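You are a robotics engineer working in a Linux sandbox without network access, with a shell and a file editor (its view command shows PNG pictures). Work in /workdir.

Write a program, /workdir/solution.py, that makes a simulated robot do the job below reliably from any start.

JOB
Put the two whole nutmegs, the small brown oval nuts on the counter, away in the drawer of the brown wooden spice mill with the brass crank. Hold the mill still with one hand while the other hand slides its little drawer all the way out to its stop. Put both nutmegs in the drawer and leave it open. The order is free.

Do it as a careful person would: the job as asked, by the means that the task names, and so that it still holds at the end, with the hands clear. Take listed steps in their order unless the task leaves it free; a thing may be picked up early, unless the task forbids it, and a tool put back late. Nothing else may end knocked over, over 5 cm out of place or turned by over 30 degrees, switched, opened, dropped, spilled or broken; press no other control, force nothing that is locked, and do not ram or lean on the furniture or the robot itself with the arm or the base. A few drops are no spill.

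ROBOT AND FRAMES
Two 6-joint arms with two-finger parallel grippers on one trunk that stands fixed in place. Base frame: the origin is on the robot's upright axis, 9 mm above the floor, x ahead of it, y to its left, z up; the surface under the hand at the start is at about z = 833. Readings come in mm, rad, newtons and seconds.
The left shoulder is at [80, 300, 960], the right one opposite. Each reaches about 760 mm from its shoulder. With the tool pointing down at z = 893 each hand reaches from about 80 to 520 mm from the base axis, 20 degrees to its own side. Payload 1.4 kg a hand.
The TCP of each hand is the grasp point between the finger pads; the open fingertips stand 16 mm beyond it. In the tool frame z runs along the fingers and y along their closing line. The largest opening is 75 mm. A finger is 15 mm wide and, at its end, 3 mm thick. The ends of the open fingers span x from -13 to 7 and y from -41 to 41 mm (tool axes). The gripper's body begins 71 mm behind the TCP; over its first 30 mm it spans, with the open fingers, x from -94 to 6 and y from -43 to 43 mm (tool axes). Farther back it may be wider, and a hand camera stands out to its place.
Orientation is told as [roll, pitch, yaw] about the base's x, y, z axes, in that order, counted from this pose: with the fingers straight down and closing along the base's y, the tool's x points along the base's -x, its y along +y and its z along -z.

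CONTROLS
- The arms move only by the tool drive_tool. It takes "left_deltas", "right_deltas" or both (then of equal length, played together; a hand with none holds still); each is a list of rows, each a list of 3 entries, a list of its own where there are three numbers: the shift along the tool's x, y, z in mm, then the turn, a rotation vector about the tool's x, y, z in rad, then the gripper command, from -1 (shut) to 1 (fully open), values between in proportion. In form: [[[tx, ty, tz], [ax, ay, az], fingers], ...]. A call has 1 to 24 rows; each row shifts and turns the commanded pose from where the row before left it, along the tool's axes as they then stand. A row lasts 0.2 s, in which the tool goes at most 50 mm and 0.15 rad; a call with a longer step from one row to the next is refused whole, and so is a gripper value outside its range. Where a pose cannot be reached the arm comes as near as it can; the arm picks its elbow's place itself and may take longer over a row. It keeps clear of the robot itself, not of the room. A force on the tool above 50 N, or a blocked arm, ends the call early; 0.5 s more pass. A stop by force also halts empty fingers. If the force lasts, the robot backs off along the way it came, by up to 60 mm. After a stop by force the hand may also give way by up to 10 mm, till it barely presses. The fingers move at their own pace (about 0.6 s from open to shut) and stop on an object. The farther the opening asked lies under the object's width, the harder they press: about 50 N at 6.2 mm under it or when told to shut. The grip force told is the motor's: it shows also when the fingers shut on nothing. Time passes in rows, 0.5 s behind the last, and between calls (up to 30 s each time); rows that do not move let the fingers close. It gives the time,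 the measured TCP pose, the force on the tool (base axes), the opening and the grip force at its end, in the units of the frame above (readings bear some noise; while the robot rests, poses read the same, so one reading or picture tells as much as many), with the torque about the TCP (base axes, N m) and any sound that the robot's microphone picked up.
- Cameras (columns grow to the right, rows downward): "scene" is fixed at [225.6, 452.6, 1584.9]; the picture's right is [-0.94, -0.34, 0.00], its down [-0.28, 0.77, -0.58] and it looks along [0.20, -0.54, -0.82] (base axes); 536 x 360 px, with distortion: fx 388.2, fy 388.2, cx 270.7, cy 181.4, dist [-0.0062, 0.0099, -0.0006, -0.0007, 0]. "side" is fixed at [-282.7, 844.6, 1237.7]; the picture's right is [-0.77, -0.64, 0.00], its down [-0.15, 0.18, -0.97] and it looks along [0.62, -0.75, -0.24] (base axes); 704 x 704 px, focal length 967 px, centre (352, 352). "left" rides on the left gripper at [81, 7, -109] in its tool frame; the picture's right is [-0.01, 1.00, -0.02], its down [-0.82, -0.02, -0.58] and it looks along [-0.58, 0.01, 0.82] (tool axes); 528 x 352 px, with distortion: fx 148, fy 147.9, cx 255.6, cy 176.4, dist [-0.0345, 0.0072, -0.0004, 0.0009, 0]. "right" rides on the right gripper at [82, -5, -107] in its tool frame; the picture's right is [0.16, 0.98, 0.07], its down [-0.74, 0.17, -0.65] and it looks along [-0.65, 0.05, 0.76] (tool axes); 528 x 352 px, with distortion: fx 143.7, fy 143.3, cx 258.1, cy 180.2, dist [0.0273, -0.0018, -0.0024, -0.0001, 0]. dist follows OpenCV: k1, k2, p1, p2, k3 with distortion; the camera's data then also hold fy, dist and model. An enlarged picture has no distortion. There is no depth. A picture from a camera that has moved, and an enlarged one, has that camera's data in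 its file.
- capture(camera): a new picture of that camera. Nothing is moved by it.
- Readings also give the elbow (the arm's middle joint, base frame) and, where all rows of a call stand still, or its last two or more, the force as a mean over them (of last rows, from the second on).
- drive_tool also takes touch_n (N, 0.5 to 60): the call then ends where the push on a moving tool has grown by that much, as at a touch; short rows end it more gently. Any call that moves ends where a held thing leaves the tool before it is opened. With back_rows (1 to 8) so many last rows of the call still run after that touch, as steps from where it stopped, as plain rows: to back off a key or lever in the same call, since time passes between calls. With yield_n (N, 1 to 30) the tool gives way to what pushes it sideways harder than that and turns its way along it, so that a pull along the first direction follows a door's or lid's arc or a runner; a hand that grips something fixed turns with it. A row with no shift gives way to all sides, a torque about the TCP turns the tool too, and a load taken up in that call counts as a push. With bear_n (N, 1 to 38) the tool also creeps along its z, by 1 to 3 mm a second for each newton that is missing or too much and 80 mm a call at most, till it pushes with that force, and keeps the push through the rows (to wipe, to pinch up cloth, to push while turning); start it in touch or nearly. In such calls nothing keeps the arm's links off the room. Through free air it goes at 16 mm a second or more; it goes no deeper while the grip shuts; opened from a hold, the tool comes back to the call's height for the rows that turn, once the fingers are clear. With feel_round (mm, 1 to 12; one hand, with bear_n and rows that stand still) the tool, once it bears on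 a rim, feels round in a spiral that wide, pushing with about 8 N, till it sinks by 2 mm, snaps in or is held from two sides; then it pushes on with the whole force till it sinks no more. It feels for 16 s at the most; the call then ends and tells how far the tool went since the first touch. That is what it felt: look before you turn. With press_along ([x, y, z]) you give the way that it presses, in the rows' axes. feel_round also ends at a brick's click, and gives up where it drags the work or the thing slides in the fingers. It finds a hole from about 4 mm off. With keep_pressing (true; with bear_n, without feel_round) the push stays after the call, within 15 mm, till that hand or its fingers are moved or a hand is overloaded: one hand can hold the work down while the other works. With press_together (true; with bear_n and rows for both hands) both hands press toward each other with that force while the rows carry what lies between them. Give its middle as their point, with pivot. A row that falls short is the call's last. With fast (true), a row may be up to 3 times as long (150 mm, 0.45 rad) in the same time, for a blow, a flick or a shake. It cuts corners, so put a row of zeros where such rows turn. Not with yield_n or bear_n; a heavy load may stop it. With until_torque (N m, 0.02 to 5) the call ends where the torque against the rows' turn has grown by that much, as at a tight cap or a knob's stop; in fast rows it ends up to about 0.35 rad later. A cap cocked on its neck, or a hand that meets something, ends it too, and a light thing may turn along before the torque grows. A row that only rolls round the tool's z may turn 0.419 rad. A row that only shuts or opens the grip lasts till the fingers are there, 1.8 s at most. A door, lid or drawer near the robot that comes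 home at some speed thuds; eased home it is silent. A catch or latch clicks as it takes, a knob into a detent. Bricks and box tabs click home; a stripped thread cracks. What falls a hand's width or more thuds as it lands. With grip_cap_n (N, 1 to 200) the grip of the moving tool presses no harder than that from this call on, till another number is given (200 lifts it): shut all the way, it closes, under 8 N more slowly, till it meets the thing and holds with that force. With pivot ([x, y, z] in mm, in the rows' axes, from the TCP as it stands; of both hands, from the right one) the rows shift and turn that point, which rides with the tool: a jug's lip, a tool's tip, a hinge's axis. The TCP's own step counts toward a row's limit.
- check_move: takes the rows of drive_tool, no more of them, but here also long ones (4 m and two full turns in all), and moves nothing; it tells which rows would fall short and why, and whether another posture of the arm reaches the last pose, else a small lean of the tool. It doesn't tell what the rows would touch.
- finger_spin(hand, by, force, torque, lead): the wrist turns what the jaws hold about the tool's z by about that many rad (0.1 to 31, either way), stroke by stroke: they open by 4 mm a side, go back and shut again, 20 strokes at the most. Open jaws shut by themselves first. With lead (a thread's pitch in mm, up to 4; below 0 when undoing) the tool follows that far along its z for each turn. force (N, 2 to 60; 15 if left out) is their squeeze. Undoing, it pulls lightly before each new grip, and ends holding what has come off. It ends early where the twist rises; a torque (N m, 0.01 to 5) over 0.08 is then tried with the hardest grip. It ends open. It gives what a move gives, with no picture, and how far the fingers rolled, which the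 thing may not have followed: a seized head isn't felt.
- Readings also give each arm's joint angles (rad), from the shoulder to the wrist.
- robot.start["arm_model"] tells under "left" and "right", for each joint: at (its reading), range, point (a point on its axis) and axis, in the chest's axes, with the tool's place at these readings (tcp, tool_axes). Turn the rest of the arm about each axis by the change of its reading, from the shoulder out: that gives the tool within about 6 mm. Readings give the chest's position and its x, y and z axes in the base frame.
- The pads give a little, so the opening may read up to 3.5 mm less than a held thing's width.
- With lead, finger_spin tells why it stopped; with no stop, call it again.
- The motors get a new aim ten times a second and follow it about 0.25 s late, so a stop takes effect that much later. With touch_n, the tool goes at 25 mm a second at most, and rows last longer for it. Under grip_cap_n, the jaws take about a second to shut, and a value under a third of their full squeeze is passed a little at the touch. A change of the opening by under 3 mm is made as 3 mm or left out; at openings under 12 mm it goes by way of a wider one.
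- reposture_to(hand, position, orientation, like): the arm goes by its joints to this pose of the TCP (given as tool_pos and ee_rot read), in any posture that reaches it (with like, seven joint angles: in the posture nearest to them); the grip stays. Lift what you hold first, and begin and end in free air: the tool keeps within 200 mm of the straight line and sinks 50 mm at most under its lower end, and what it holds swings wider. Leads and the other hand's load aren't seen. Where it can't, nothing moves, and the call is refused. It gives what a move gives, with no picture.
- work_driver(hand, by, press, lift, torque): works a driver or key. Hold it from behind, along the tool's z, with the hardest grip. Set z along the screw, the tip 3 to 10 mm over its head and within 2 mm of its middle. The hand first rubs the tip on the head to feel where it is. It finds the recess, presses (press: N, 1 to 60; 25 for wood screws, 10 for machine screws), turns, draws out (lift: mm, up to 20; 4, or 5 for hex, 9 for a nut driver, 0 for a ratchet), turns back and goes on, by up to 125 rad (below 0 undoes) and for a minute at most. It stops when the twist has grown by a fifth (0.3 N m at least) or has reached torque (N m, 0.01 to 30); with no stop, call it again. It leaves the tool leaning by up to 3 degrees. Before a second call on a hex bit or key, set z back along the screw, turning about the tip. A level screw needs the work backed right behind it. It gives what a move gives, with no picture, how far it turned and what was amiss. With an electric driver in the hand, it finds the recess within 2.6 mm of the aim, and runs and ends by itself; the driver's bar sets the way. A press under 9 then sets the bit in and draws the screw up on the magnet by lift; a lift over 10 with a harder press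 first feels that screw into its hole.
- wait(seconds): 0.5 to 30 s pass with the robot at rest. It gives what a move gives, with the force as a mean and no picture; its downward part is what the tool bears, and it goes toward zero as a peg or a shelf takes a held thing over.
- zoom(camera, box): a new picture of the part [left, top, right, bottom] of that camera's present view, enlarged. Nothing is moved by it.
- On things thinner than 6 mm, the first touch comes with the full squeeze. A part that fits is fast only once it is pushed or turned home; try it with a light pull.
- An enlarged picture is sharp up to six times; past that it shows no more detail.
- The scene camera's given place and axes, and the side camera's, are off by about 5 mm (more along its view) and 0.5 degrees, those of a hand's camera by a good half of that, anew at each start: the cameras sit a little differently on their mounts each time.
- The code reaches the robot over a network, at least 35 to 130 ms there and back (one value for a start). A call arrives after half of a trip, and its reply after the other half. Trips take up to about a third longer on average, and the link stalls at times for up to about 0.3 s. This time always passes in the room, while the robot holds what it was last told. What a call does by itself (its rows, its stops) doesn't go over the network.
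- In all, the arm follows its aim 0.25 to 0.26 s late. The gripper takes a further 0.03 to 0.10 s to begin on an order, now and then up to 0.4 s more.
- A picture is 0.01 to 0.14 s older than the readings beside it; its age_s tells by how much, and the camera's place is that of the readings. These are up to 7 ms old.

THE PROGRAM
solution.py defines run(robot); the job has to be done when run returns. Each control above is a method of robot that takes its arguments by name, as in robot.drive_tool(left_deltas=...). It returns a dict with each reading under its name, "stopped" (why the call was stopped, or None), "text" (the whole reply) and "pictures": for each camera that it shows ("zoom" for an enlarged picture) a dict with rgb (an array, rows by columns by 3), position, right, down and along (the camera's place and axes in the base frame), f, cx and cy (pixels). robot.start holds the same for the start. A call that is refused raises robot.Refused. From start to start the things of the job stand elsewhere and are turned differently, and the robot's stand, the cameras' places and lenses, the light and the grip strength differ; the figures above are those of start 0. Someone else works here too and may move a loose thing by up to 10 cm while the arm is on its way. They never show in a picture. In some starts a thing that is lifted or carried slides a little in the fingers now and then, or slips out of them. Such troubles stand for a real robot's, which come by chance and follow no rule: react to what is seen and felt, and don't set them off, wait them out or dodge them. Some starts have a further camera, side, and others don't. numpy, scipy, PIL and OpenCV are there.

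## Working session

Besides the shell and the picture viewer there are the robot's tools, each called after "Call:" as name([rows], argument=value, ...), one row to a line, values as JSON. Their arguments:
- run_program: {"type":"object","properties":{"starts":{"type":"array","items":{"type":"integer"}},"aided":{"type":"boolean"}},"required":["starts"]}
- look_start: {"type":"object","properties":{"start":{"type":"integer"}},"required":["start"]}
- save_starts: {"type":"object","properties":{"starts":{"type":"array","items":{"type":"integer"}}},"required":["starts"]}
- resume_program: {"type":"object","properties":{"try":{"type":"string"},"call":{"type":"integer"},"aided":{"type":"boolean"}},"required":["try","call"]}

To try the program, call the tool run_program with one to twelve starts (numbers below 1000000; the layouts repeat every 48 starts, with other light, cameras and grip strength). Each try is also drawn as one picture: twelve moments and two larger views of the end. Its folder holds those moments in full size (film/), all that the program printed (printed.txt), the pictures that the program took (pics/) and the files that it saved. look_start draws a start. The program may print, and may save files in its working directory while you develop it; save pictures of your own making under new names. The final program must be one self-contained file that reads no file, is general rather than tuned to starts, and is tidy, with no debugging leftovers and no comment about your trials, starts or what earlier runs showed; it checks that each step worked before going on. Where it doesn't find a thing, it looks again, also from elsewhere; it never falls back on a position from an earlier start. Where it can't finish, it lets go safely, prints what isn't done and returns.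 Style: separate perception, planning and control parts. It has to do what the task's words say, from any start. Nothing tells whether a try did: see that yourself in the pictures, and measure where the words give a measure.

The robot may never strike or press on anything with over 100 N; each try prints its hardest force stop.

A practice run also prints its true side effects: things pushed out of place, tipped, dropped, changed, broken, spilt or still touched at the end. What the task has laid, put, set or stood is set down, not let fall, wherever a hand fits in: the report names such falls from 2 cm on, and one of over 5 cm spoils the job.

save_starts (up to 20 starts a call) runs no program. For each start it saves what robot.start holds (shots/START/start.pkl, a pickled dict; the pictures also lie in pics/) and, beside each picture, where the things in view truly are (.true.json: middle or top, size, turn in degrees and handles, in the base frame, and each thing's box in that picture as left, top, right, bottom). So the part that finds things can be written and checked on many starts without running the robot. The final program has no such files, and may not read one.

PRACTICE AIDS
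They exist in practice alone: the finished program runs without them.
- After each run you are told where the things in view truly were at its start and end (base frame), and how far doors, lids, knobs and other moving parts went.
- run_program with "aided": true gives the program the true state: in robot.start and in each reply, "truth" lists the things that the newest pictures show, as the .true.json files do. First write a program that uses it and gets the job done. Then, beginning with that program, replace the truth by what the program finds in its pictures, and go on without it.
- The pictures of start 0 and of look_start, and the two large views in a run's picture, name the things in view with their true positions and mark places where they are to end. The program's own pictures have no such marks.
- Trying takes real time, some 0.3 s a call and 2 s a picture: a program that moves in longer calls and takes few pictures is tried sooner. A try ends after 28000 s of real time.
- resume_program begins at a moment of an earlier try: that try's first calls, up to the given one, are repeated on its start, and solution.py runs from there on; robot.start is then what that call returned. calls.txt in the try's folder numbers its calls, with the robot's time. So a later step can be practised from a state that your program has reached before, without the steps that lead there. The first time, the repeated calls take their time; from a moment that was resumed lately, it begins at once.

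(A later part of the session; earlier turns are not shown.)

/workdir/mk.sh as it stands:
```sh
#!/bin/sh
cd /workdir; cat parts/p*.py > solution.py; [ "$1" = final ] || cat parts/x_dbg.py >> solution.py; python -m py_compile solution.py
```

```bash
cd /workdir && cat parts/p7_plan.py
```

```text
LIFT = 25.0
HIGH_LIFT = 45.0


@dataclass
class Haul:
    """A hand's grip on the mill and the places (x, y, turn) to carry it through; a single one if it stays."""
    hand: str
    grip: Grasps
    places: list
    score: float = 0.0


class Planner:
    """Chooses grasps, places for the mill and collision-free ways from what is known of the scene."""

    def __init__(self, world):
        self.world = world
        self.room = None
        self.nutmegs, self.failed = [], []
        self.caution = 8.0
        self.random = np.random.default_rng(1)
        self.rims = self.knobs = self.picks = self.rolls = self.drops = None

    def prepare(self):
        """List the grasps that suit a mill of the size found."""
        scale, body = self.world.mill().scale, self.world.bodies["left"]
        self.rims, self.knobs, self.picks, self.rolls, self.drops = (
            make(scale, body) for make in (rim_grasps, knob_grasps, pick_grasps, roll_grasps, drop_grasps))

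    def solve(self, hand, poses):
        return self.world.bodies[hand].arm.solve(poses)

    def slack(self, hand, joints):
        return self.world.bodies[hand].arm.slack(joints - self.world[hand, "joints"])

    def nutmeg_distance(self, points, but=None):
        others = [nutmeg for nutmeg in self.nutmegs if but is None or norm(nutmeg - but) > 15]
        return np.min([norm(points - nutmeg) - 13 for nutmeg in others] + [np.full(points.shape[:-1], 999.0)], 0)

    def arm_clearances(self, hand, joints, width, mill, second):
        """Room (mm) that an arm has from the clutter, from mill and counter but for its hand, and from the second arm."""
        centres, radii = self.world.bodies[hand].balls(joints, width)
        large = np.flatnonzero((radii > 10.5) | (radii < 2.2))
        arm, girth = centres[..., CAMERA_BALL:, :], radii[CAMERA_BALL:]
        nearest = [self.room.distance(centres) - radii - self.caution, mill.distance(arm) - girth - 4,
                   2 * (self.room.above(arm) - girth - 2)]
        if second is not None:
            berth = radii[large] + np.where(large == CAMERA_BALL, 26, 10)
            apart = cdist(centres[..., large, :].reshape(-1, 3), second[0][large]) - berth
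            nearest.append(apart.min(1).reshape(centres.shape[:-2] + large.shape) - berth)
        return np.array([room.min(-1) for room in nearest])

    def way_to(self, hand, goal, width, laden=False):
        """Joint waypoints through free air to a posture; a laden hand stays low over the counter if it can."""
        body, mill, second = self.world.bodies[hand], self.world.mill(), self.world.balls(other(hand))
        centres, radii = body.hand(width)

        def clearances(joints):
            points = apply(body.arm.pose(joints), centres)
            near = np.array([mill.distance(points), self.room.above(points), self.nutmeg_distance(points) + 8])
            return np.vstack([self.arm_clearances(hand, joints, width, mill, second), (near - radii).min(-1) - 4,
                              500 * self.slack(hand, joints)])

        def kept_low(joints):
            tips = body.arm.pose(joints)[..., :3, 3]
            return np.vstack([clearances(joints), self.room.depth(tips) - 20, 220 - self.room.above(tips)])

        for measure, margin in [(kept_low, 20.0)] * laden + [(clearances, margin) for margin in (28.0, 18.0, 8.0, 0.0)]:
            path = find_path(self.world.joints(hand), goal, JOINT_LEVERS, measure, margin, margin / 100, 250)
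            if path is not None:
                return path
        raise Failure(f"the {hand} arm finds no free way")

    def reach(self, hand, grasps, *poses):
        """The least slack of the joints at each grasp and before it, with the thing at these poses or stacks of poses."""
        return np.min([self.slack(hand, self.solve(hand, pose[..., None, :, :] @ grasps.before(share)))
                       for pose in poses for share in (0, 1)], 0)

    def usable(self, hand, grasps, poses, mill, second=None, count=150):
        """The grasps, out of so many tried, that a hand can take on a thing at each of these poses; best first."""
        slack = self.reach(hand, grasps, *poses)
        grasps = grasps.rated(ease(slack) + tight(200 * (slack - 0.02)), slack > 0.0)
        for failed in self.failed:
            change = inverse(failed) @ poses[0] @ grasps.poses
            alike = (norm(change[:, :3, 3]) < 30) & (np.trace(change, axis1=1, axis2=2) > 2 + 2 * np.cos(0.3))
            grasps = grasps.rated(-0.7 * alike, np.ones(len(grasps), bool))
        if len(grasps) > count:
            grasps = grasps[(np.linspace(0, 1, count) ** 2 * (len(grasps) - count)).astype(int) + np.arange(count)]
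        if not len(grasps):
            return grasps
        tools = np.array([pose @ grasps.before(share) for pose in poses for share in (0, 1)])
        room = self.arm_clearances(hand, self.solve(hand, tools), grasps.width, mill, second).min((0, 1))
        centres, radii = self.world.bodies[hand].hand(grasps.width)
        nutmegs = (self.nutmeg_distance(apply(tools, centres), poses[0][:3, 3]) - radii).min((0, 2))
        return grasps.rated(0.8 * ramp(room, 0, 25) + tight(room) + 0.7 * ramp(nutmegs, -4, 5) - 1.5, room > -4)

    def pick(self, hand, nutmeg, mill=None, count=400):
        """The ways to pick up a nutmeg."""
        mill, place, body = mill or self.world.mill(), frame(position=nutmeg), self.world.bodies[hand]
        grasps = self.usable(hand, self.picks, [place], mill, count=count)
        centres, radii = body.hand(grasps.width)
        room = np.min([mill.distance(apply(place @ grasps.before(share), centres)) - radii for share in (0, 1)], (0, 2))
        lines = nutmeg + np.linspace(-0.2, 0.8, 16)[:, None] * (grasps.before(0.6) @ body.camera)[:, None, :3, 3]
        sight = np.minimum(mill.distance(lines), self.nutmeg_distance(lines, nutmeg)).min(-1)
        return grasps.rated(0.5 * ramp(room, 5, 20) + tight(room - 5) + 0.8 * ramp(sight, 0, 16) - 1.3, room > 1)

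    def rolling(self):
        """A nutmeg that can be rolled nearer, with the hand and the touch for it; None if there is none."""
        touches = [(nutmeg, hand, self.usable(hand, self.rolls, [frame(position=nutmeg)], self.world.mill()))
                   for nutmeg in self.nutmegs for hand in HANDS if self.room.depth(nutmeg) > 110]
        touches = [(nutmeg, hand, grasps[0]) for nutmeg, hand, grasps in touches if len(grasps)
                   and self.world.mill().distance(nutmeg + grasps[:1].before(2)[:, :3, 3])[0] > 110]
        return max(touches, key=lambda touch: touch[2].merit, default=None)

    def free_picks(self, nutmegs):
        """Those of the nutmegs that can be picked up with the mill out of the way, each with either hand's grasps."""
        gone = replace(self.world.mill(), pose=frame())
        picks = [{hand: self.pick(hand, nutmeg, gone).spread(8, 0.4) for hand in HANDS} for nutmeg in nutmegs]
        return [(nutmeg, grasps) for nutmeg, grasps in zip(nutmegs, picks) if any(map(len, grasps.values()))]

    def unhindered(self, hand, nutmeg, grasps, places):
        """For places of the mill, roughly the merit of the best of these picks that it leaves room for."""
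        scale, best = self.world.mill().scale, np.full(len(places), -np.inf)
        centres, radii = self.world.bodies[hand].balls(self.solve(hand, shifted(grasps.poses, nutmeg)), grasps.width)
        for merit, points in zip(grasps.merit, centres):
            low = points[:, 2] - radii < self.world.counter() + 170 * scale
            room = (cdist(places[:, :2], points[low, :2]) - radii[low]).min(1) - 60 * scale
            best = np.maximum(best, merit - 3 * ramp(room, 30, -10))
        return best

    def drop(self, hand, mill, taken=(), count=150):
        """The ways to set a nutmeg into the open drawer, preferably away from the spots taken."""
        spots = apply(self.drops.poses, IN_HAND)
        crowded = sum(3.5 * ramp(norm((spots - spot)[:, :2]), 24, 4) ** 2 for spot in taken)
        return self.usable(hand, replace(self.drops, merit=self.drops.merit - crowded), [mill.pose], mill, count=count)

    def pull(self, hand, mill, second, count=60):
        """The ways to take the knob and pull it beyond the drawer's stop."""
        poses = [mill.pose @ frame(position=[out * mill.scale, 0, 0]) for out in (mill.slide, TRAVEL + 8)]
        return self.usable(hand, self.knobs, poses, mill, second, count)

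    def grips(self):
        """The ways to take the mill where it stands, for each hand that has any."""
        mill = self.world.mill()
        grips = {hand: self.usable(hand, self.rims, [mill.pose], mill, count=400) for hand in HANDS}
        return {hand: grips[hand] for hand in HANDS if len(grips[hand])}

    def foreseen(self, mill):
        """A planner for the time when the mill is like this."""
        later = copy.copy(self)
        later.world = self.world.varied()
        later.world.put_mill(mill.pose)
        later.world["works"] = [mill.slide, mill.crank]
        return later

    def pose_at(self, places, lift=0.0):
        """The mill's poses at places (x, y, turn)."""
        places = np.asarray(places)
        return frame(turn(places[..., 2:] * UP), places * [1, 1, 0] + (self.world.counter() + np.asarray(lift))[..., None] * UP)

    def borne(self, places):
        """Whether the counter bears the mill at these places."""
        safe = min(42 * self.world.mill().scale, self.room.proven - 1)
        return self.room.depth(np.asarray(places) * [1, 1, 0]) > safe

    def mill_clearance(self, poses, mill):
        """Room (mm) that the mill has, at these poses, from clutter, nutmegs and the arms' bases."""
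        centres, radii = mill.bulk()
        points = apply(poses, centres)
        bases = [norm((points - body.arm.base)[..., :2]) - 110 for body in self.world.bodies.values()]
        return (np.min([self.room.distance(points) - 5, self.nutmeg_distance(points), *bases], 0) - radii).min(-1)

    def crowding(self, places, mill):
        """What it costs that the mill, at these places, is in the way of picking up the nutmegs."""
        centres, radii = mill.bulk()
        return 1.5 * ramp((self.nutmeg_distance(apply(self.pose_at(places), centres)) - radii).min(-1), 45, 10)

    def carry_way(self, hand, grip, goal, rounds):
        """Places through which a hand can carry the mill to a goal; None if there are none."""
        mill, second = self.world.mill(), self.world.balls(other(hand))
        start = place_of(mill.pose)
        if goal is None:
            return [start]

        def clearances(places):
            poses = self.pose_at(places, np.where(self.borne(places), LIFT, HIGH_LIFT))
            joints = self.solve(hand, poses @ grip.poses)
            return np.vstack([self.arm_clearances(hand, joints, 6.0, replace(mill, pose=frame()), second),
                              self.mill_clearance(self.pose_at(places, 10.0), mill), 300 * self.slack(hand, joints)])

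        short = wrap(goal[2] - start[2])
        for change in (short, short - 2 * np.pi * np.sign(short))[:1 + (abs(short) > 2)]:
            path = find_path(start, np.array([*goal[:2], start[2] + change]), PLACE_LEVERS, clearances, 15.0, 0.07, rounds)
            if path is not None:
                return path
        return None

    def places_for(self, hand, slide):
        """Free places that a hand might bring the mill to, and what the trip to each costs."""
        mill = replace(self.world.mill(), slide=slide)
        steps = np.concatenate([np.arange(-850.0, -60, 45), np.arange(-60, 61, 30), np.arange(85, 851, 45)])
        change = np.stack(grid(steps, steps, np.radians(np.arange(-180, 180, 15))), -1)
        places = place_of(mill.pose) + change
        away = norm(places[:, :2] - self.world.bodies[hand].arm.base[:2])
        near = (away > 270) & (away < 680) & (places[:, 0] > 100)
        places, change = places[near], change[near]
        room = self.mill_clearance(self.pose_at(places), mill)
        overhang = 1.5 * ramp(self.room.depth(places * [1, 1, 0]) / mill.scale, 80, 40) + 3.5 * ~self.borne(places)
        cost = (1.0 + norm(change[:, :2]) / 300 + np.abs(change[:, 2]) / 2.5 + overhang + 0.5 * ramp(room, 40, 15)
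                + self.crowding(places, mill))
        return places[room > 15], cost[room > 15]

    def promise(self, hand, grasps, *poses):
        """For stacks of a thing's poses, the merit of the best of these grasps that is within reach."""
        best = np.full(len(poses[0]), -np.inf)
        near = np.flatnonzero(norm(poses[0][:, :2, 3] - self.world.bodies[hand].arm.base[:2]) < 800)
        for part in np.array_split(near, len(near) // 1000 + 1):
            slack = self.reach(hand, grasps, *(pose[part] for pose in poses))
            best[part] = np.where(slack > 0.05, grasps.merit + ease(slack), -np.inf).max(1, initial=-np.inf)
        return best

    def hauls(self, hand, grips, places, gain):
        """Trips to places of a given gain, the most promising first, each with the grips that last through it."""
        lifts = np.where(self.borne(places), LIFT, HIGH_LIFT)
        aloft = replace(grips, backs=grips.backs * 0.01, merit=grips.merit - twisting(grips.poses))
        some = np.argsort(-gain)[:min(4000, np.isfinite(gain).sum())]
        score = gain[some] + self.promise(hand, grips.spread(50, 0.2), self.pose_at(places[some], lifts[some] - 45))
        while np.isfinite(score.max(initial=-np.inf)):
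            k = some[score.argmax()]
            score[norm(offset(places[some], places[k]) * PLACE_LEVERS) < 60] = -np.inf
            mill = replace(self.world.mill(), pose=self.pose_at(places[k], 0 if lifts[k] == LIFT else HIGH_LIFT))
            lasting = self.usable(hand, grips if lifts[k] == LIFT else aloft, [mill.pose], mill)
            yield k, mill, replace(lasting, backs=55 * unit(lasting.backs)).spread(4, 0.35)

    def first_possible(self, plans, sources, patience=None):
        """The best plan (score, hand, grip, place or None) that has a way, if any; the sources give further ones."""
        def candidates():
            tried = []
            for _ in range(12):
                plans.extend(plan for source in sources for more in islice(source, 12) for plan in more)
                plans.sort(key=lambda plan: -plan[0])
                yield from ((plan, 40) for plan in plans[:16])
                tried += plans[:16]
                del plans[:16]
            yield from ((plan, 400) for plan in tried[:8])

        for (score, hand, grip, place), rounds in islice(candidates(), patience):
            way = self.carry_way(hand, grip, place, rounds)
            if way is not None:
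                return Haul(hand, grip, way, score)
        return None

    def holding(self, grips, patience=None):
        """With which of these grips of each hand the mill is to be held, and where, so that the other can pull the drawer."""
        def holds(hand, some, mill, place, cost):
            holders = (self.world.bodies[hand].balls(joints, 6.0) for joints in self.solve(hand, mill.pose @ some.poses))
            pulls = [self.pull(other(hand), mill, holder).best() for holder in holders]
            return [(some.merit[k] + pulls[k] - cost, hand, some[k], place) for k in np.flatnonzero(np.isfinite(pulls))]

        def elsewhere(hand):
            places, cost = self.places_for(hand, TRAVEL)
            poses = self.pose_at(places, np.where(self.borne(places), 0, HIGH_LIFT))
            gain = self.promise(other(hand), self.knobs.spread(40, 0.3), poses) - cost
            for k, mill, lasting in self.hauls(hand, grips[hand], places, gain):
                yield holds(hand, lasting, mill, places[k], cost[k])

        plans = [plan for hand in grips for plan in holds(hand, grips[hand].spread(10, 0.3), self.world.mill(), None, 0)]
        sources = [elsewhere(hand) for hand in grips if all(plan[0] < -1.6 for plan in plans)]
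        return self.first_possible(plans, sources, patience)

    def turnings(self, hand, grips):
        """Short trips on the counter that turn the mill by various angles."""
        places, cost = self.places_for(hand, self.world.mill().slide)
        angles = np.degrees(offset(places, place_of(self.world.mill().pose))[:, 2]).round()
        for angle in (45, -45, 90, -90, 135, -135):
            gain = np.where((angles == angle) & self.borne(places), -cost, -np.inf)
            trips = islice(self.hauls(hand, grips, places, gain), 3)
            plans = [(some.merit[n] - cost[k], hand, some[n], places[k]) for k, _, some in trips for n in range(len(some))]
            yield from filter(None, [self.first_possible(plans, [], min(len(plans), 6))])

    def opening(self, grips, may_turn):
        """The next trip towards opening the drawer, and whether it only turns the mill for a safer grip."""
        direct = self.holding(grips, 48 if may_turn else None)
        choices = [(direct.score, direct, False)] if direct else []
        if may_turn and not (direct and self.borne(direct.places[-1])):
            for trip in (trip for hand in grips for trip in self.turnings(hand, grips[hand])):
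                later = self.foreseen(replace(self.world.mill(), pose=self.pose_at(trip.places[-1])))
                sequel = later.holding(later.grips(), 16)
                choices += [(0.5 * trip.score + sequel.score, trip, True)] if sequel else []
        if not choices:
            raise Failure("no way was found to hold the mill with one hand and pull its drawer with the other")
        return max(choices, key=lambda choice: choice[0])[1:]

    def parking(self, grips, home, nutmegs):
        """A trip, with one of these grips, to where these nutmegs can be put in, or towards home if there are none."""
        now, picks = self.world.mill(), self.free_picks(nutmegs)
        change = np.stack(grid(np.arange(-24.0, 25, 12), np.arange(-24.0, 25, 12), np.radians([-12, -6, 0, 6, 12])), -1)
        near = (home + change)[(norm(change[:, :2]) < 28) & self.borne(home + change)]
        near_cost = (norm((near - home) * PLACE_LEVERS) / 80 + self.crowding(near, now)
                     + 0.06 * np.maximum(15 - self.mill_clearance(self.pose_at(near), now), 0)
                     + 0.03 * np.maximum(25 + 60 * now.scale - self.room.depth(near * [1, 1, 0]), 0))

        def stowing(drop, pick):
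            return sum(np.max([drop[hand] + pick(hand, nutmeg, grasps[hand]) for hand in HANDS if len(grasps[hand])], 0)
                       .clip(-12) for nutmeg, grasps in picks)

        def worth_at(place):
            mill = replace(now, pose=self.pose_at(place))
            return stowing({hand: self.drop(hand, mill).best() for hand in HANDS},
                           lambda hand, nutmeg, _: self.pick(hand, nutmeg, mill, 100).best())

        def trips(hand):
            more, trip = self.places_for(hand, now.slide)
            left, present = (norm(offset(places, home) * PLACE_LEVERS) for places in (more, place_of(now.pose)))
            useful = self.borne(more) & (bool(picks) | (left < present - 60))
            places = np.vstack([near, more[useful]])
            cost = np.append(near_cost, (trip if picks else trip + 3 + left / 100)[useful])
            gain = -cost
            if picks:
                drop = {name: self.promise(name, self.drops.spread(40, 0.3), self.pose_at(places)) for name in HANDS}
                gain += stowing(drop, partial(self.unhindered, places=places))
            for k, _, lasting in self.hauls(hand, grips[hand], places, gain):
                worth = (worth_at(places[k]) if picks and len(lasting) else 0.0) - cost[k]
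                yield [(lasting.merit[n] + worth, hand, lasting[n], places[k]) for n in range(len(lasting))]

        return self.first_possible([], [trips(hand) for hand in grips])

    def errand(self):
        """The nutmeg to take next, the hand for it, and the spot to lay it on if the other hand is to put it in."""
        drop = {hand: self.drop(hand, self.world.mill()).best() for hand in HANDS}
        plans = []
        for nutmeg in self.nutmegs:
            pick = {hand: self.pick(hand, nutmeg).best() for hand in HANDS}
            direct = [(pick[hand] + drop[hand], nutmeg, hand, None) for hand in HANDS]
            giver = max(HANDS, key=pick.get)
            relayed = pick[giver] + drop[other(giver)] - 1.0
            plans += direct
            if relayed - 0.4 > max(plan[0] for plan in direct):
                merit, spot = self.handover(nutmeg)
                plans.append((relayed + merit, nutmeg, giver, spot))
        best = max(plans, key=lambda plan: plan[0], default=[-np.inf])
        return best[1:] if np.isfinite(best[0]) else None

    def handover(self, nutmeg, hands=HANDS):
        """The merit and place of the best free spot to lay a nutmeg on, within reach of these hands."""
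        spots = np.stack(grid(np.arange(0.0, 720, 30), np.arange(-840.0, 841, 30), nutmeg[2:]), -1)
        room = np.min([self.room.depth(spots) - 20, self.room.distance(spots), self.world.mill().distance(spots) - 20,
                       self.nutmeg_distance(spots, nutmeg) + 10], 0)
        spots, room = spots[room > 45], room[room > 45]
        gain = 0.5 * ramp(room, 45, 110) - 0.5 - norm(spots - nutmeg) / 1500
        some = self.picks.spread(150, 0.4)
        promise = gain + sum(self.promise(hand, some, frame(position=spots)) for hand in hands)
        rated = [(gain[k] + sum(self.pick(hand, spots[k]).best() for hand in hands), spots[k]) for k in np.argsort(-promise)[:6]]
        return max(rated, key=lambda entry: entry[0], default=(-np.inf, nutmeg))

    def clearing(self):
        """The nutmeg that the drawer would come out over, the hand to take it aside, and the spot; None if there is none."""
        later = self.foreseen(replace(self.world.mill(), slide=TRAVEL))
        for nutmeg in self.nutmegs:
            now, then = (planner.world.mill().distance(nutmeg[None])[0] for planner in (self, later))
            if then < min(45, now - 10):
                pick = {hand: self.pick(hand, nutmeg).best() for hand in HANDS}
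                giver = max(HANDS, key=pick.get)
                taker = max(HANDS, key=lambda hand: later.drop(hand, later.world.mill()).best() + (hand == giver))
                merit, spot = later.handover(nutmeg, sorted({giver, taker}))
                if np.isfinite(pick[giver] + merit):
                    return nutmeg, giver, spot
        return None

    def rest(self, hand, eye):
        """A drawn-in posture that leaves the mill in sight from a place."""
        mill = self.world.mill()
        joints = np.tile(DRAWN_IN, (9, 1))
        joints[:, 0] = np.linspace(-0.8, 0.8, 9)
        centres, radii = self.world.bodies[hand].balls(joints, FULL_OPENING)
        room = (np.minimum(self.room.distance(centres), mill.distance(centres)) - radii).min(1)
        room = np.minimum(room, (cdist(centres.reshape(-1, 3), self.world.balls(other(hand))[0]).reshape(9, -1)).min(1) - 80)
        sight = (norm(np.cross(centres - eye, unit(mill.world([0, 0, 70]) - eye))) - radii) / norm(centres - eye)
        outward = joints[:, 0] * np.sign(self.world.bodies[hand].arm.base[1])
        return joints[np.argmax(3 * ramp(room, 0, 90) + ramp(sight.min(1), 0, 0.2) - 0.5 * np.abs(outward - 0.2))]

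    def viewpoint(self, hand, lens, target, used):
        """A posture whose camera looks steeply down on a target and its surroundings, from none of the places used."""
        body, mill = self.world.bodies[hand], self.world.mill()
        joints = self.random.uniform([-1.6, -0.6, 0.45, 0.6, -1.2, -1.85], [1.6, 0.6, 1.5, 1.65, 1.2, 1.85], (12000, 6))
        cameras = body.arm.pose(joints) @ body.camera
        ring = heading(np.arange(8) * np.pi / 4)
        points = target + np.vstack([ring[::2] * 80, [190 * UP], ring * 170, ring * 300])
        shown = lens.shows(lens.pixels(apply(inverse(cameras), points)), 12)
        sight = cameras[:, :3, 3] - target
        score = (9 * (self.slack(hand, joints) > 0.12) + 2 * shown[:, :5].mean(1) + shown[:, 5:].mean(1) + 1.5 * unit(sight)[:, 2] - ramp(norm(sight), 330, 200)
                 - norm((joints - self.world.joints(hand)) * JOINT_LEVERS) / 2500
                 - sum(0.6 * ramp(norm(cameras[:, :3, 3] - eye), 250, 0) for eye in used))
        joints = joints[np.argsort(-score)[:600]]
        centres, radii = body.balls(joints, FULL_OPENING)
        room = np.minimum(self.arm_clearances(hand, joints, FULL_OPENING, mill, self.world.balls(other(hand))).min(0),
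                          (np.minimum(mill.distance(centres), self.room.above(centres) + 30) - radii).min(1))
        return joints[np.argmax(np.minimum(room, 55))]


def ease(slack):
    """What a posture loses in merit for being near the joints' limits."""
    return 1.2 * np.sqrt(ramp(slack, 0.02, 0.25)) - 1.2


def tight(room):
    """What a grasp loses in merit for lacking some mm of the room wanted."""
    return np.where(room > 0, 0.0, MAKESHIFT + room)


def twisting(grips):
    """What a grip on the hanging mill loses in merit because the pull would turn the rim out of the fingers."""
    return np.abs(unit(grips[:, :2, 3])[:, 1]) * (1.5 + 1.5 * np.maximum(grips[:, 0, 2], 0))


def place_of(pose):
    return np.array([*pose[:2, 3], bearing(pose[:3, 0])])


def offset(places, origin):
    """The shift and the shorter turn from one place to others."""
    change = places - origin
    change[..., 2] = wrap(change[..., 2])
    return change
```

```bash
cd /workdir && cat parts/p8_rig.py parts/p9a_look.py parts/x_dbg.py
```

```text
# ----------------------------------------------------------------------------------------------
# Control
# ----------------------------------------------------------------------------------------------

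STIFFNESS = np.array([80e3, 80e3, 80e3, 10e3, 10e3, 10e3])
FRICTION = np.array([0.004, 0.0115, 0.008, 0.007, 0.007, 0.005])


class Rig:
    """Drives the soft arms to true poses and takes pictures, keeping the world's estimate up to date."""

    def __init__(self, robot):
        self.robot = robot
        self.state = robot.start
        chest = np.array(self.state["chest position"])
        self.arms = {hand: Arm(self.state["arm_model"][hand], chest) for hand in HANDS}
        cameras = {hand: inverse(self.reading(hand)) @ View(hand, self.state["pictures"][hand]).told for hand in HANDS}
        self.world = World({hand: Body(self.arms[hand], cameras[hand]) for hand in HANDS})
        self.planner = Planner(self.world)
        self.take(self.state)
        self.command = dict(self.world.angles)
        self.opening = dict.fromkeys(HANDS, FULL_OPENING)
        self.load = dict.fromkeys(HANDS, np.zeros(6))
        self.adrift = set(HANDS)

    def reading(self, hand):
        """The tool's pose as the motors tell it."""
        axes = Rotation.from_euler("xyz", self.state[hand + "_ee_rot"]).as_matrix() * [-1, 1, -1]
        return frame(axes, self.state[hand + "_tool_pos"])

    def call(self, control, **arguments):
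        try:
            return getattr(self.robot, control)(**arguments)
        except self.robot.Refused as refusal:
            raise Failure(f"{control} was refused ({refusal})") from refusal

    def take(self, state):
        self.state = state
        for hand in HANDS:
            self.world.moved(hand, self.arms[hand].solve(self.reading(hand)), state[hand + "_width"])

    def motor_angles(self, hand, poses):
        """What the motors read when the tool truly has these poses."""
        return self.arms[hand].solve(poses @ inverse(nudge(self.world[hand, "play"]))) - self.world[hand, "joints"]

    def brace(self, hand, angles):
        """By how much the command has to lead these angles for the hand to exert its force and torque (tool axes)."""
        return self.arms[hand].rates(angles) @ self.load[hand] / STIFFNESS

    def give(self, hand, direction):
        """By how many mm a newton along a direction moves the tool."""
        levers = self.arms[hand].rates(self.world.angles[hand])[:, :3] @ (direction @ self.world.tool(hand)[:3, :3])
        return np.sum(levers ** 2 / STIFFNESS)

    def force(self, hand):
        """The force that the tool exerts, going by how far the joints trail their command."""
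        angles, doubt = self.world.angles[hand], FRICTION * STIFFNESS + 200
        levers, torques = self.arms[hand].rates(angles)[:, :3], STIFFNESS * (self.command[hand] - angles)
        return self.world.tool(hand)[:3, :3] @ np.linalg.lstsq(levers / doubt[:, None], torques / doubt, rcond=None)[0]

    def play(self, hand, commands, **options):
        """Command these joint angles, one set a row, as far as the arm can follow."""
        fingers = float(np.clip(2 * self.opening[hand] / FULL_OPENING - 1, -1, 1))
        for first in range(0, len(commands), 24):
            angles = np.array([self.command[hand], *commands[first:first + 24]])
            poses = self.arms[hand].pose(angles)
            rows = [[step[:3, 3].tolist(), turn_vector(step[:3, :3]).tolist(), fingers]
                    for step in inverse(poses[:-1]) @ poses[1:]]
            self.take(self.call("drive_tool", **{hand + "_deltas": rows}, **options))
            self.command[hand] = angles[-1]
            if self.state["stopped"]:
                self.command, self.adrift = dict(self.world.angles), set(HANDS)
                raise Failure(self.state["stopped"])
            if "out of reach" in self.state["text"]:
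                self.command[hand] = self.world.angles[hand]
                self.adrift.add(hand)
                return

    def anchor(self, hand):
        """Command the present pose anew: a move that was cut short leaves the commanded pose only roughly known."""
        self.adrift.discard(hand)
        self.load[hand] = self.load[hand] * (self.world.width[hand] > 1)
        angles = self.world.angles[hand] + self.brace(hand, self.world.angles[hand])
        pose = self.arms[hand].pose(angles)
        orientation = Rotation.from_matrix(pose[:3, :3] * [-1, 1, -1]).as_euler("xyz")
        self.take(self.call("reposture_to", hand=hand, position=pose[:3, 3].tolist(), orientation=orientation.tolist(),
                            like=self.state[hand + "_joint angles"]))
        self.command[hand] = angles

    def settle(self):
        """Let the arms come to rest, and take command of those that were stopped."""
        self.take(self.call("wait", seconds=1.0))
        for hand in sorted(self.adrift):
            self.anchor(hand)

    def sweep(self, hand, commands, pace):
        """Run through closely spaced joint angles at up to pace mm a row, easing in and out."""
        arm = self.arms[hand]
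        commands = np.vstack([self.command[hand], np.clip(commands, arm.low + [0.02, 0.02, 0.2, 0.02, 0.02, 0.02], arm.high - 0.02)])
        poses = arm.pose(commands)
        steps = inverse(poses[:-1]) @ poses[1:]
        swiftest = min(pace / 200, 0.13)
        cost = np.max([norm(steps[:, :3, 3]) / pace, norm(turn_vector(steps[:, :3, :3])) / swiftest,
                       np.abs(np.diff(commands, axis=0)).max(1) / (1.5 * swiftest)], 0)
        done = np.concatenate([[0], np.cumsum(cost + 1e-6)])
        count = int(np.ceil(done[-1])) + (2 if done[-1] > 1.5 else 0)
        speed = np.minimum(np.minimum(np.arange(count) + 1, count - np.arange(count)), 3)
        places = np.cumsum(speed) / speed.sum() * done[-1]
        self.play(hand, np.stack([np.interp(places, done, joint) for joint in commands.T], -1))

    def follow(self, hand, path, pace=35.0):
        """Run along true joint angles through free air."""
        line = fill_in(path, JOINT_LEVERS, 5.0)[1:]
        lead = np.linspace(1, 0, len(line) + 1)[1:, None] * (self.command[hand] - self.world.angles[hand])
        self.sweep(hand, line - self.world[hand, "joints"] + lead, pace)

    def draw_back(self, hand):
        """Bring an outstretched hand level towards the trunk, out from under whatever may be above it."""
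        tool, base = self.world.tool(hand), self.arms[hand].base
        if norm((tool[:3, 3] - base)[:2]) > 220:
            self.glide(hand, shifted(tool, 60 * unit((base * [1, 0.5, 0] - tool[:3, 3]) * [1, 1, 0])), 25.0)

    def travel(self, hand, goal, laden=False):
        """Take an arm round all that is in the way to true joint angles."""
        width = max(self.opening[hand], self.world.width[hand])
        if hand in self.adrift:
            self.anchor(hand)
        if norm((goal - self.world.joints(hand)) * JOINT_LEVERS) > 25:
            self.follow(hand, self.planner.way_to(hand, goal, width, laden), 20.0 if laden else 35.0)
            if np.abs(goal - self.world.joints(hand)).max() > 0.06:
                self.adrift.add(hand)
                raise Failure(f"the {hand} arm was held up on its way")

    def trace(self, hand, poses, pace):
        """Run through closely spaced true poses, with the command leading by what load and friction take."""
        now, angles = self.world.angles[hand], self.motor_angles(hand, poses)
        lead = self.command[hand] - now - self.brace(hand, now)
        rubbing = FRICTION * np.sign(angles - now) - np.clip(lead, -1.2 * FRICTION, 1.2 * FRICTION)
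        lead = lead + 0.85 * rubbing * (1 - np.exp(-np.abs(angles - now) / 0.003))
        self.sweep(hand, angles + self.brace(hand, angles) + lead, pace)

    def glide(self, hand, target, pace=10.0):
        self.trace(hand, between(self.world.tool(hand), target, np.linspace(0, 1, 9)[1:]), pace)

    def move(self, hand, target, pace=10.0, within=1.2, tries=3):
        """Go straight to a true pose, work off what the soft joints leave, and tell how far off the tool ends."""
        self.glide(hand, target, pace)
        for _ in range(tries):
            distance, angle = gap(self.world.tool(hand), target)
            if (distance < within and angle < 0.03) or distance > 20:
                break
            self.glide(hand, between(self.world.tool(hand), target, 0.8), pace)
        return gap(self.world.tool(hand), target)[0]

    def touch_down(self, hand, target):
        """Go to a pose and on below it until the hand comes no lower. False if it meets nothing."""
        for depth in np.arange(2.0, 23, 4):
            height = self.world.tool(hand)[2, 3]
            self.glide(hand, shifted(target, -depth * UP), 6.0)
            if self.world.tool(hand)[2, 3] > max(height - 1.3, target[2, 3] - depth + 4):
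                return True
        return False

    def push(self, hand, force, point):
        """Let the hand exert a further force (N) at a point of what it holds."""
        before, tool = self.brace(hand, self.world.angles[hand]), self.world.tool(hand)
        self.load[hand] = self.load[hand] + ([force, np.cross(point - tool[:3, 3], force)] @ tool[:3, :3]).ravel()
        change = self.brace(hand, self.world.angles[hand]) - before
        self.sweep(hand, self.command[hand] + np.linspace(0, 1, 9)[1:, None] * change, 6.0)

    def relax(self, hand, share=1.0):
        """Bring the command back to where the hand is, so that it stops pushing."""
        self.load[hand] = np.zeros(6)
        change = self.world.angles[hand] - self.command[hand]
        self.sweep(hand, self.command[hand] + np.linspace(0, share, 5)[1:, None] * change, 5.0)

    def fingers(self, hand, opening, **options):
        self.opening[hand] = opening
        self.play(hand, [self.command[hand]] * 3, **options)

    def view(self, camera, box=None):
        """A new picture, enlarged if a box is given."""
        if box is None:
            picture = self.call("capture", camera=camera)["pictures"][camera]
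        else:
            picture = self.call("zoom", camera=camera, box=[int(edge) for edge in box])["pictures"]["zoom"]
        return self.world.masked(View(camera, picture))


AROUND_MILL = np.stack(grid([-80, 80], [-80, 90], [-10, 100]), -1).tolist() + [[-45, 0, 160], [0, 85, 205], [30, 40, 205]]


class Lookout:
    """Takes the pictures that the job needs and keeps the world and the planner's map up to date."""

    def __init__(self, rig):
        self.rig, self.world, self.planner = rig, rig.world, rig.planner
        self.lenses = {camera: View(camera, picture) for camera, picture in rig.state["pictures"].items()}
        self.fixed = sorted(set(self.lenses) - set(HANDS))
        for hand in HANDS:
            self.world.see_fingers(self.lenses[hand])
        for view in self.lenses.values():
            self.world.masked(view)
        self.sights, self.first_mill = [], None
        self.eyes = []

    def close_up(self, camera, points):
        """A new picture of the part of a camera's view where these points are; None if they are out of it."""
        lens = self.lenses[camera]
        pixels = lens.project(points, self.world.camera(lens))
        low, high = np.maximum(pixels.min(0), 0), np.minimum(pixels.max(0), lens.size)
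        if (high - low).min() < 20:
            return None
        return self.rig.view(camera, [*low, *high] if ((high - low) / lens.size).max() < 0.8 else None)

    def mill_view(self, camera, mill=None):
        mill = mill or self.world.mill()
        return self.close_up(camera, mill.world(AROUND_MILL + [[mill.slide + 95, side, 20] for side in (-50, 50)]))

    def lock_on(self, camera):
        """Search a camera's whole view for the mill. True if it was found."""
        view = self.rig.view(camera)
        for mill in guess_mills(view, [self.world.counter()] if self.world.counter() else COUNTER_HEIGHTS):
            zoom = self.mill_view(camera, mill)
            if zoom is None:
                continue
            turned = [replace(mill, pose=mill.pose @ frame(turn(k * np.pi / 2 * UP))) for k in range(4)]
            guess, count, share = max((self.world.supposing(one, view.pose[:3, 3]).fit_mill(zoom) for one in turned),
                                      key=lambda fit: fit[1] * fit[2])
            if count >= 110 and share > 0.62:
                self.world.adopt(guess)
                return True
        return False

    def find_mill(self):
        """Find the mill from the start, drawing the arms in and swinging them aside if they hide it."""
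        found = any(self.lock_on(camera) for camera in self.fixed)
        for hand in HANDS:
            self.rig.draw_back(hand)
        for swing in (0.0, 0.5, -0.4):
            for hand, outward in zip(HANDS, (1, -1)):
                self.rig.follow(hand, [self.world.joints(hand), DRAWN_IN + swing * outward * np.eye(6)[0]])
            if found or any(self.lock_on(camera) for camera in self.fixed + list(HANDS)):
                return
        raise Failure("the spice mill was not found")

    def mill(self, *cameras):
        """Look at the mill with each of these cameras. True if one of them shows it as believed."""
        self.world.loosen("works", [0.0, 0.03])
        return any([view is not None and self.world.see_mill(view) for view in map(self.mill_view, cameras)])

    def refind_mill(self):
        """Look at the mill with all cameras, and search for it if it has been moved. True if it was seen."""
        cameras = self.fixed + list(HANDS)
        return self.mill(*cameras) or (not self.world.carrier and any(map(self.lock_on, cameras)))

    def drawer(self, *cameras):
        """How far the drawer is out, going by these cameras, or by all."""
        self.world.see_drawer([view for view in map(self.mill_view, cameras or self.lenses) if view])
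        return min(self.world.mill().slide, TRAVEL + 0.5)

    def aim_at(self, nutmeg):
        """Make this nutmeg the one that is followed."""
        self.world.reset("nutmeg", [*nutmeg[:2], NUTMEG * self.world.mill().scale], [8.0, 8.0, 0.6])
        self.nutmeg("scene")

    def nutmeg(self, camera):
        """Look for the nutmeg aimed at; a hand looks farther round if it is not in its place. True if it was seen."""
        world = self.world
        others = [nutmeg for nutmeg in self.planner.nutmegs if norm(nutmeg - world.nutmeg()) > 12]
        for reach in (22.0, 140.0)[:1 + (camera in HANDS)]:
            view = self.close_up(camera, world.nutmeg() + (reach + 45) * heading(np.arange(8) * np.pi / 4))
            if view is None:
                continue
            seen = [(norm(place - world.nutmeg()), pixel)
                    for pixel, place in zip(*spot_nutmegs(view, world.mill(), world.counter()))
                    if all(norm(place - nutmeg) > min(norm(place - world.nutmeg()), 30) for nutmeg in others)]
            away, pixel = min(seen, key=lambda entry: entry[0], default=(np.inf, None))
            if away > reach:
                away, pixel = 0.0, track_nutmeg(view, world.mill(), world.nutmeg()) if camera in HANDS else None
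            if pixel is not None:
                off_sight = norm(np.cross(apply(inverse(view.pose), world.nutmeg()), view.rays(pixel)))
                world.loosen("nutmeg", np.array([1, 1, 0]) * (away if away > 14 and off_sight > 11 else 0.5))
                world.see_nutmeg(view, pixel)
                self.planner.nutmegs = others + [world.nutmeg()]
                return True
        return False

    def strays(self):
        """The nutmegs that two cameras show on the counter near the drawer."""
        mill = self.world.mill()
        below = mill.world([mill.slide + 20, 0, 0])
        views = [self.close_up(camera, below + 170 * heading(np.arange(8) * np.pi / 4)) for camera in self.lenses]
        found = agreed_nutmegs([view for view in views if view], mill, self.world.counter(), 1.0)
        return [nutmeg for nutmeg in found if norm(nutmeg - below) < 150]

    def rest(self, *hands):
        for hand in hands:
            self.rig.travel(hand, self.planner.rest(hand, self.lenses["scene"].pose[:3, 3]))

    def overview(self, camera):
        """A camera's whole view, placed by the mill where that shows; the map is made from those that are well placed."""
        self.mill(camera)
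        view = self.rig.view(camera)
        if self.world.aim_doubt(view) < 0.022:
            self.sights.append((view, counter_marks(view, self.world.mill(), self.world.counter())))
        return view

    def overlook(self, hand, target):
        """Take a hand's camera to where it looks down on a target, and return that view."""
        self.rig.opening[hand] = 0.0
        self.rig.travel(hand, self.planner.viewpoint(hand, self.lenses[hand], target, self.eyes))
        view = self.overview(hand)
        self.eyes.append(view.pose[:3, 3])
        return view

    def chart(self, views, wanted):
        """Make the planner's map and its list of nutmegs anew."""
        for view, _ in self.sights:
            if view.camera in self.fixed:
                view.pose = self.world.camera(view)
        found = agreed_nutmegs(views, self.world.mill(), self.world.counter())
        self.planner.nutmegs = [place for place in found if lies_free(self.sights, place)][:wanted]
        self.planner.room = Room(self.sights, self.first_mill, self.world.counter(), self.planner.nutmegs)

    def survey(self, wanted):
        """Look over the counter from several places, until so many nutmegs have been seen from near by."""
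        world, planner = self.world, self.planner
        first, views = self.first_mill is None, []
        if first:
            self.first_mill, views = world.mill(), [self.lenses[camera] for camera in self.fixed]
            self.sights = [(view, counter_marks(world.balanced(view), world.mill(), world.counter())) for view in views]
        views += [self.overview(camera) for camera in self.fixed + list(HANDS)]
        self.chart(views, wanted)
        foot = world.mill().pose[:3, 3]
        for hand in HANDS:
            if first or len(planner.nutmegs) < wanted:
                views.append(self.overlook(hand, foot))
                self.rest(hand)
                self.chart(views, wanted)
        aside = np.cross(UP, planner.room.inward)
        unseen = sorted((foot + step * aside for step in (-500, -250, 250, 500)), key=norm)
        visited = []
        for _ in range(6):
            new = [nutmeg for nutmeg in planner.nutmegs if all(norm(nutmeg - place) > 150 for place in visited)]
            if not new and (len(planner.nutmegs) == wanted or not unseen):
                break
            visited.append(new[0] if new else unseen.pop(0))
            hand = min(HANDS, key=lambda name: norm(world.bodies[name].arm.base - visited[-1]))
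            views.append(self.overlook(hand, visited[-1]))
            self.chart(views, wanted)
            self.rest(hand)

import pickle, builtins, time, traceback
np.set_printoptions(precision=1,suppress=True,linewidth=200)
_out=open("out.txt","w"); SPY=None; _depth=[0]
def say(*a): builtins.print(' '*_depth[0]+'#%d'%(len(SPY.log)-1 if SPY else 0),*a,file=_out,flush=True)
def print(*a): builtins.print(*a); say('PRINT',*a)
def things(r):
    T=r.get('truth',[]); return T['things'] if isinstance(T,dict) else T
class Spy:
    def __init__(s,robot): s.r=robot; s.start=robot.start; s.Refused=robot.Refused; s.log=[('start',{},robot.start)]; s.last=robot.start
    def __getattr__(s,name):
        def call(**kw):
            R=getattr(s.r,name)(**kw); s.log.append((name,kw,{**R,'pictures':{c:{k:v for k,v in p.items() if k!='rgb'} for c,p in R['pictures'].items()}})); s.last=R
            if name=='drive_tool':
                for h in HANDS:
                    if h+'_deltas' in kw:
                        extra=[l for l in R['text'].split('\n') if not l.startswith(('t:','left_','right_','chest')) and 'joints allow' not in l]
                        say('.' if not extra else '!','%s n%d t%.0f'%(h[0],len(kw[h+'_deltas']),R['t']),np.array(R[h+'_tool_pos']),'F',np.array(R[h+'_contact_force']),'w',R[h+'_width'],int(R[h+'_grip_force']),' | '.join(extra)[:200])
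            return R
        return call
_pos=[None]
def mill_err(w):
    T=things(SPY.last); m=[o for o in T if o['name']=='spice mill']; M=w.mill()
    t='z%.0f tilt%.0f slide %.1f'%(w['mill'][2],np.degrees(norm(w['mill'][3:5])),M.slide)
    if m:
        m=m[0]; key=(m['centre'][:2],m['yaw'])
        if key!=_pos[0]: _pos[0]=key; t+=' @%d,%d,%d'%(*key[0],key[1])
        t+=' ERR %s yaw%.0f (foot %d tilt %d) s%.3f'%(M.world([0,0,71.1])-m['centre'],np.degrees(wrap(bearing(M.pose[:3,0])-np.radians(m['yaw']-90))),m['foot_top_z'][0],m['tilt'],M.scale*142.2/m['size'][2])
    for o in T:
        if 'now' in o and 'mill' in o['name'] and o['now']: t+=' %s %.0f/%.0f'%(o['name'][11:],o['now'],o['shut_open'][1])
    return t
def spy_on(cls,name,before=None,after=None):
    f=getattr(cls,name)
    def g(s,*a,**k):
        if before: say(name,before(s,*a,**k))
        _depth[0]+=bool(before); t=time.process_time()
        try: r=f(s,*a,**k)
        finally: _depth[0]-=bool(before)
        if after: say(name,'->',after(s,r,*a,**k),'' if time.process_time()-t<3 else '[%.0fs]'%(time.process_time()-t))
        return r
    setattr(cls,name,g)
def _haul(P,H,*a):
    if H is None: return None
    if isinstance(H,tuple): return _haul(P,H[0])+' TURN'*H[1]
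    o=offset(H.places[-1],H.places[0]); return '%s m%.1f n%d d%d t%d%s'%(H.hand[0],H.grip.merit,len(H.places),norm(o[:2]),np.degrees(o[2]),'' if P.borne(H.places[-1]) else ' AIR')
def nut_err(p):
    N=[np.array(o['centre']) for o in things(SPY.last) if o['name']=='nutmeg']
    return min((p-n for n in N),key=norm) if N else p
_fits=[]
_fm=World.fit_mill
def _fit(s,v):
    r=_fm(s,v); _fits.append('%d/%.2f'%r[1:]); return r
World.fit_mill=_fit
def _pop():
    t=' '.join(_fits); _fits.clear(); return t
for n in 'take_mill lift_mill carry_mill set_mill_down release_mill park_mill pull_drawer open_drawer pick_nutmeg roll_nutmeg bring_nutmeg recover inspect'.split():
    if hasattr(Job,n): spy_on(Job,n,lambda s,*a,**k:[x for x in a if isinstance(x,str)] or '')
spy_on(Job,'approach',lambda s,h,g,loc,*a,**k:'%s merit %.1f z%s y%s'%(h,g.merit,(loc()@g.poses)[:3,2],(loc()@g.poses)[:3,1]))
spy_on(Lookout,'survey',lambda s,*a:a)
spy_on(Lookout,'chart',None,lambda s,r,*a:[nut_err(n).round().tolist() for n in s.planner.nutmegs])
spy_on(Lookout,'lock_on',None,lambda s,r,c:'%s %s %s %s'%(c,r,_pop(),mill_err(s.world) if r else ''))
spy_on(Lookout,'nutmeg',None,lambda s,r,c:'%s %s'%(r,nut_err(s.world.nutmeg())))
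spy_on(World,'see_mill',None,lambda s,r,v:'%s %s %s %s'%(v.camera,'ok' if r else 'NO',_pop(),mill_err(s) if r else ''))
spy_on(World,'see_drawer',None,lambda s,r,v:'%.1f'%s['works'][0])
spy_on(Planner,'opening',None,_haul); spy_on(Planner,'parking',None,_haul)
spy_on(Planner,'errand',None,lambda s,r:r); spy_on(Planner,'way_to',None,lambda s,r,h,*a:'%s %d'%(h,len(r)))
spy_on(Rig,'move',None,lambda s,r,h,t,*a,**k:'%.1f mm %.1f deg'%(r,np.degrees(gap(s.world.tool(h),t)[1])))
spy_on(World,'feel_counter',lambda s,h:'believed %.1f over'%((apply(s.tool(h),s.bodies[h].hand(s.width[h])[0])[:,2]-s.bodies[h].hand(0)[1]).min()-s.counter()))
spy_on(Job,'pick_nutmeg',None,lambda s,r,h,n:'w %.1f'%(s.world.width[h]))
spy_on(Job,'put_nutmeg_in',None,lambda s,r:'spot %s'%(s.stowed[-1]/s.world.mill().scale-[0,0,25.3]))
spy_on(Lookout,'strays',None,lambda s,r:r)
spy_on(Planner,'clearing',None,lambda s,r:r)
_run=run
def run(robot):
    global SPY
    SPY=Spy(robot)
    try: _run(SPY); say('END t',[R['t'] for _,_,R in SPY.log if 't' in R][-1],'cpu %.0f'%time.process_time())
    except Exception: say('CRASH',traceback.format_exc()); builtins.print('CRASH')
    finally:
        if type(robot).__name__!='Replay': pickle.dump(SPY.log,open('log.pkl','wb'))
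spy_on(Job,'answer_pull',None,lambda s,r,h:'%.1f'%s.answered)
```

```bash
cd /workdir && ./mk.sh && cp -r parts old/parts_019b && echo ok
```

```text
ok
```

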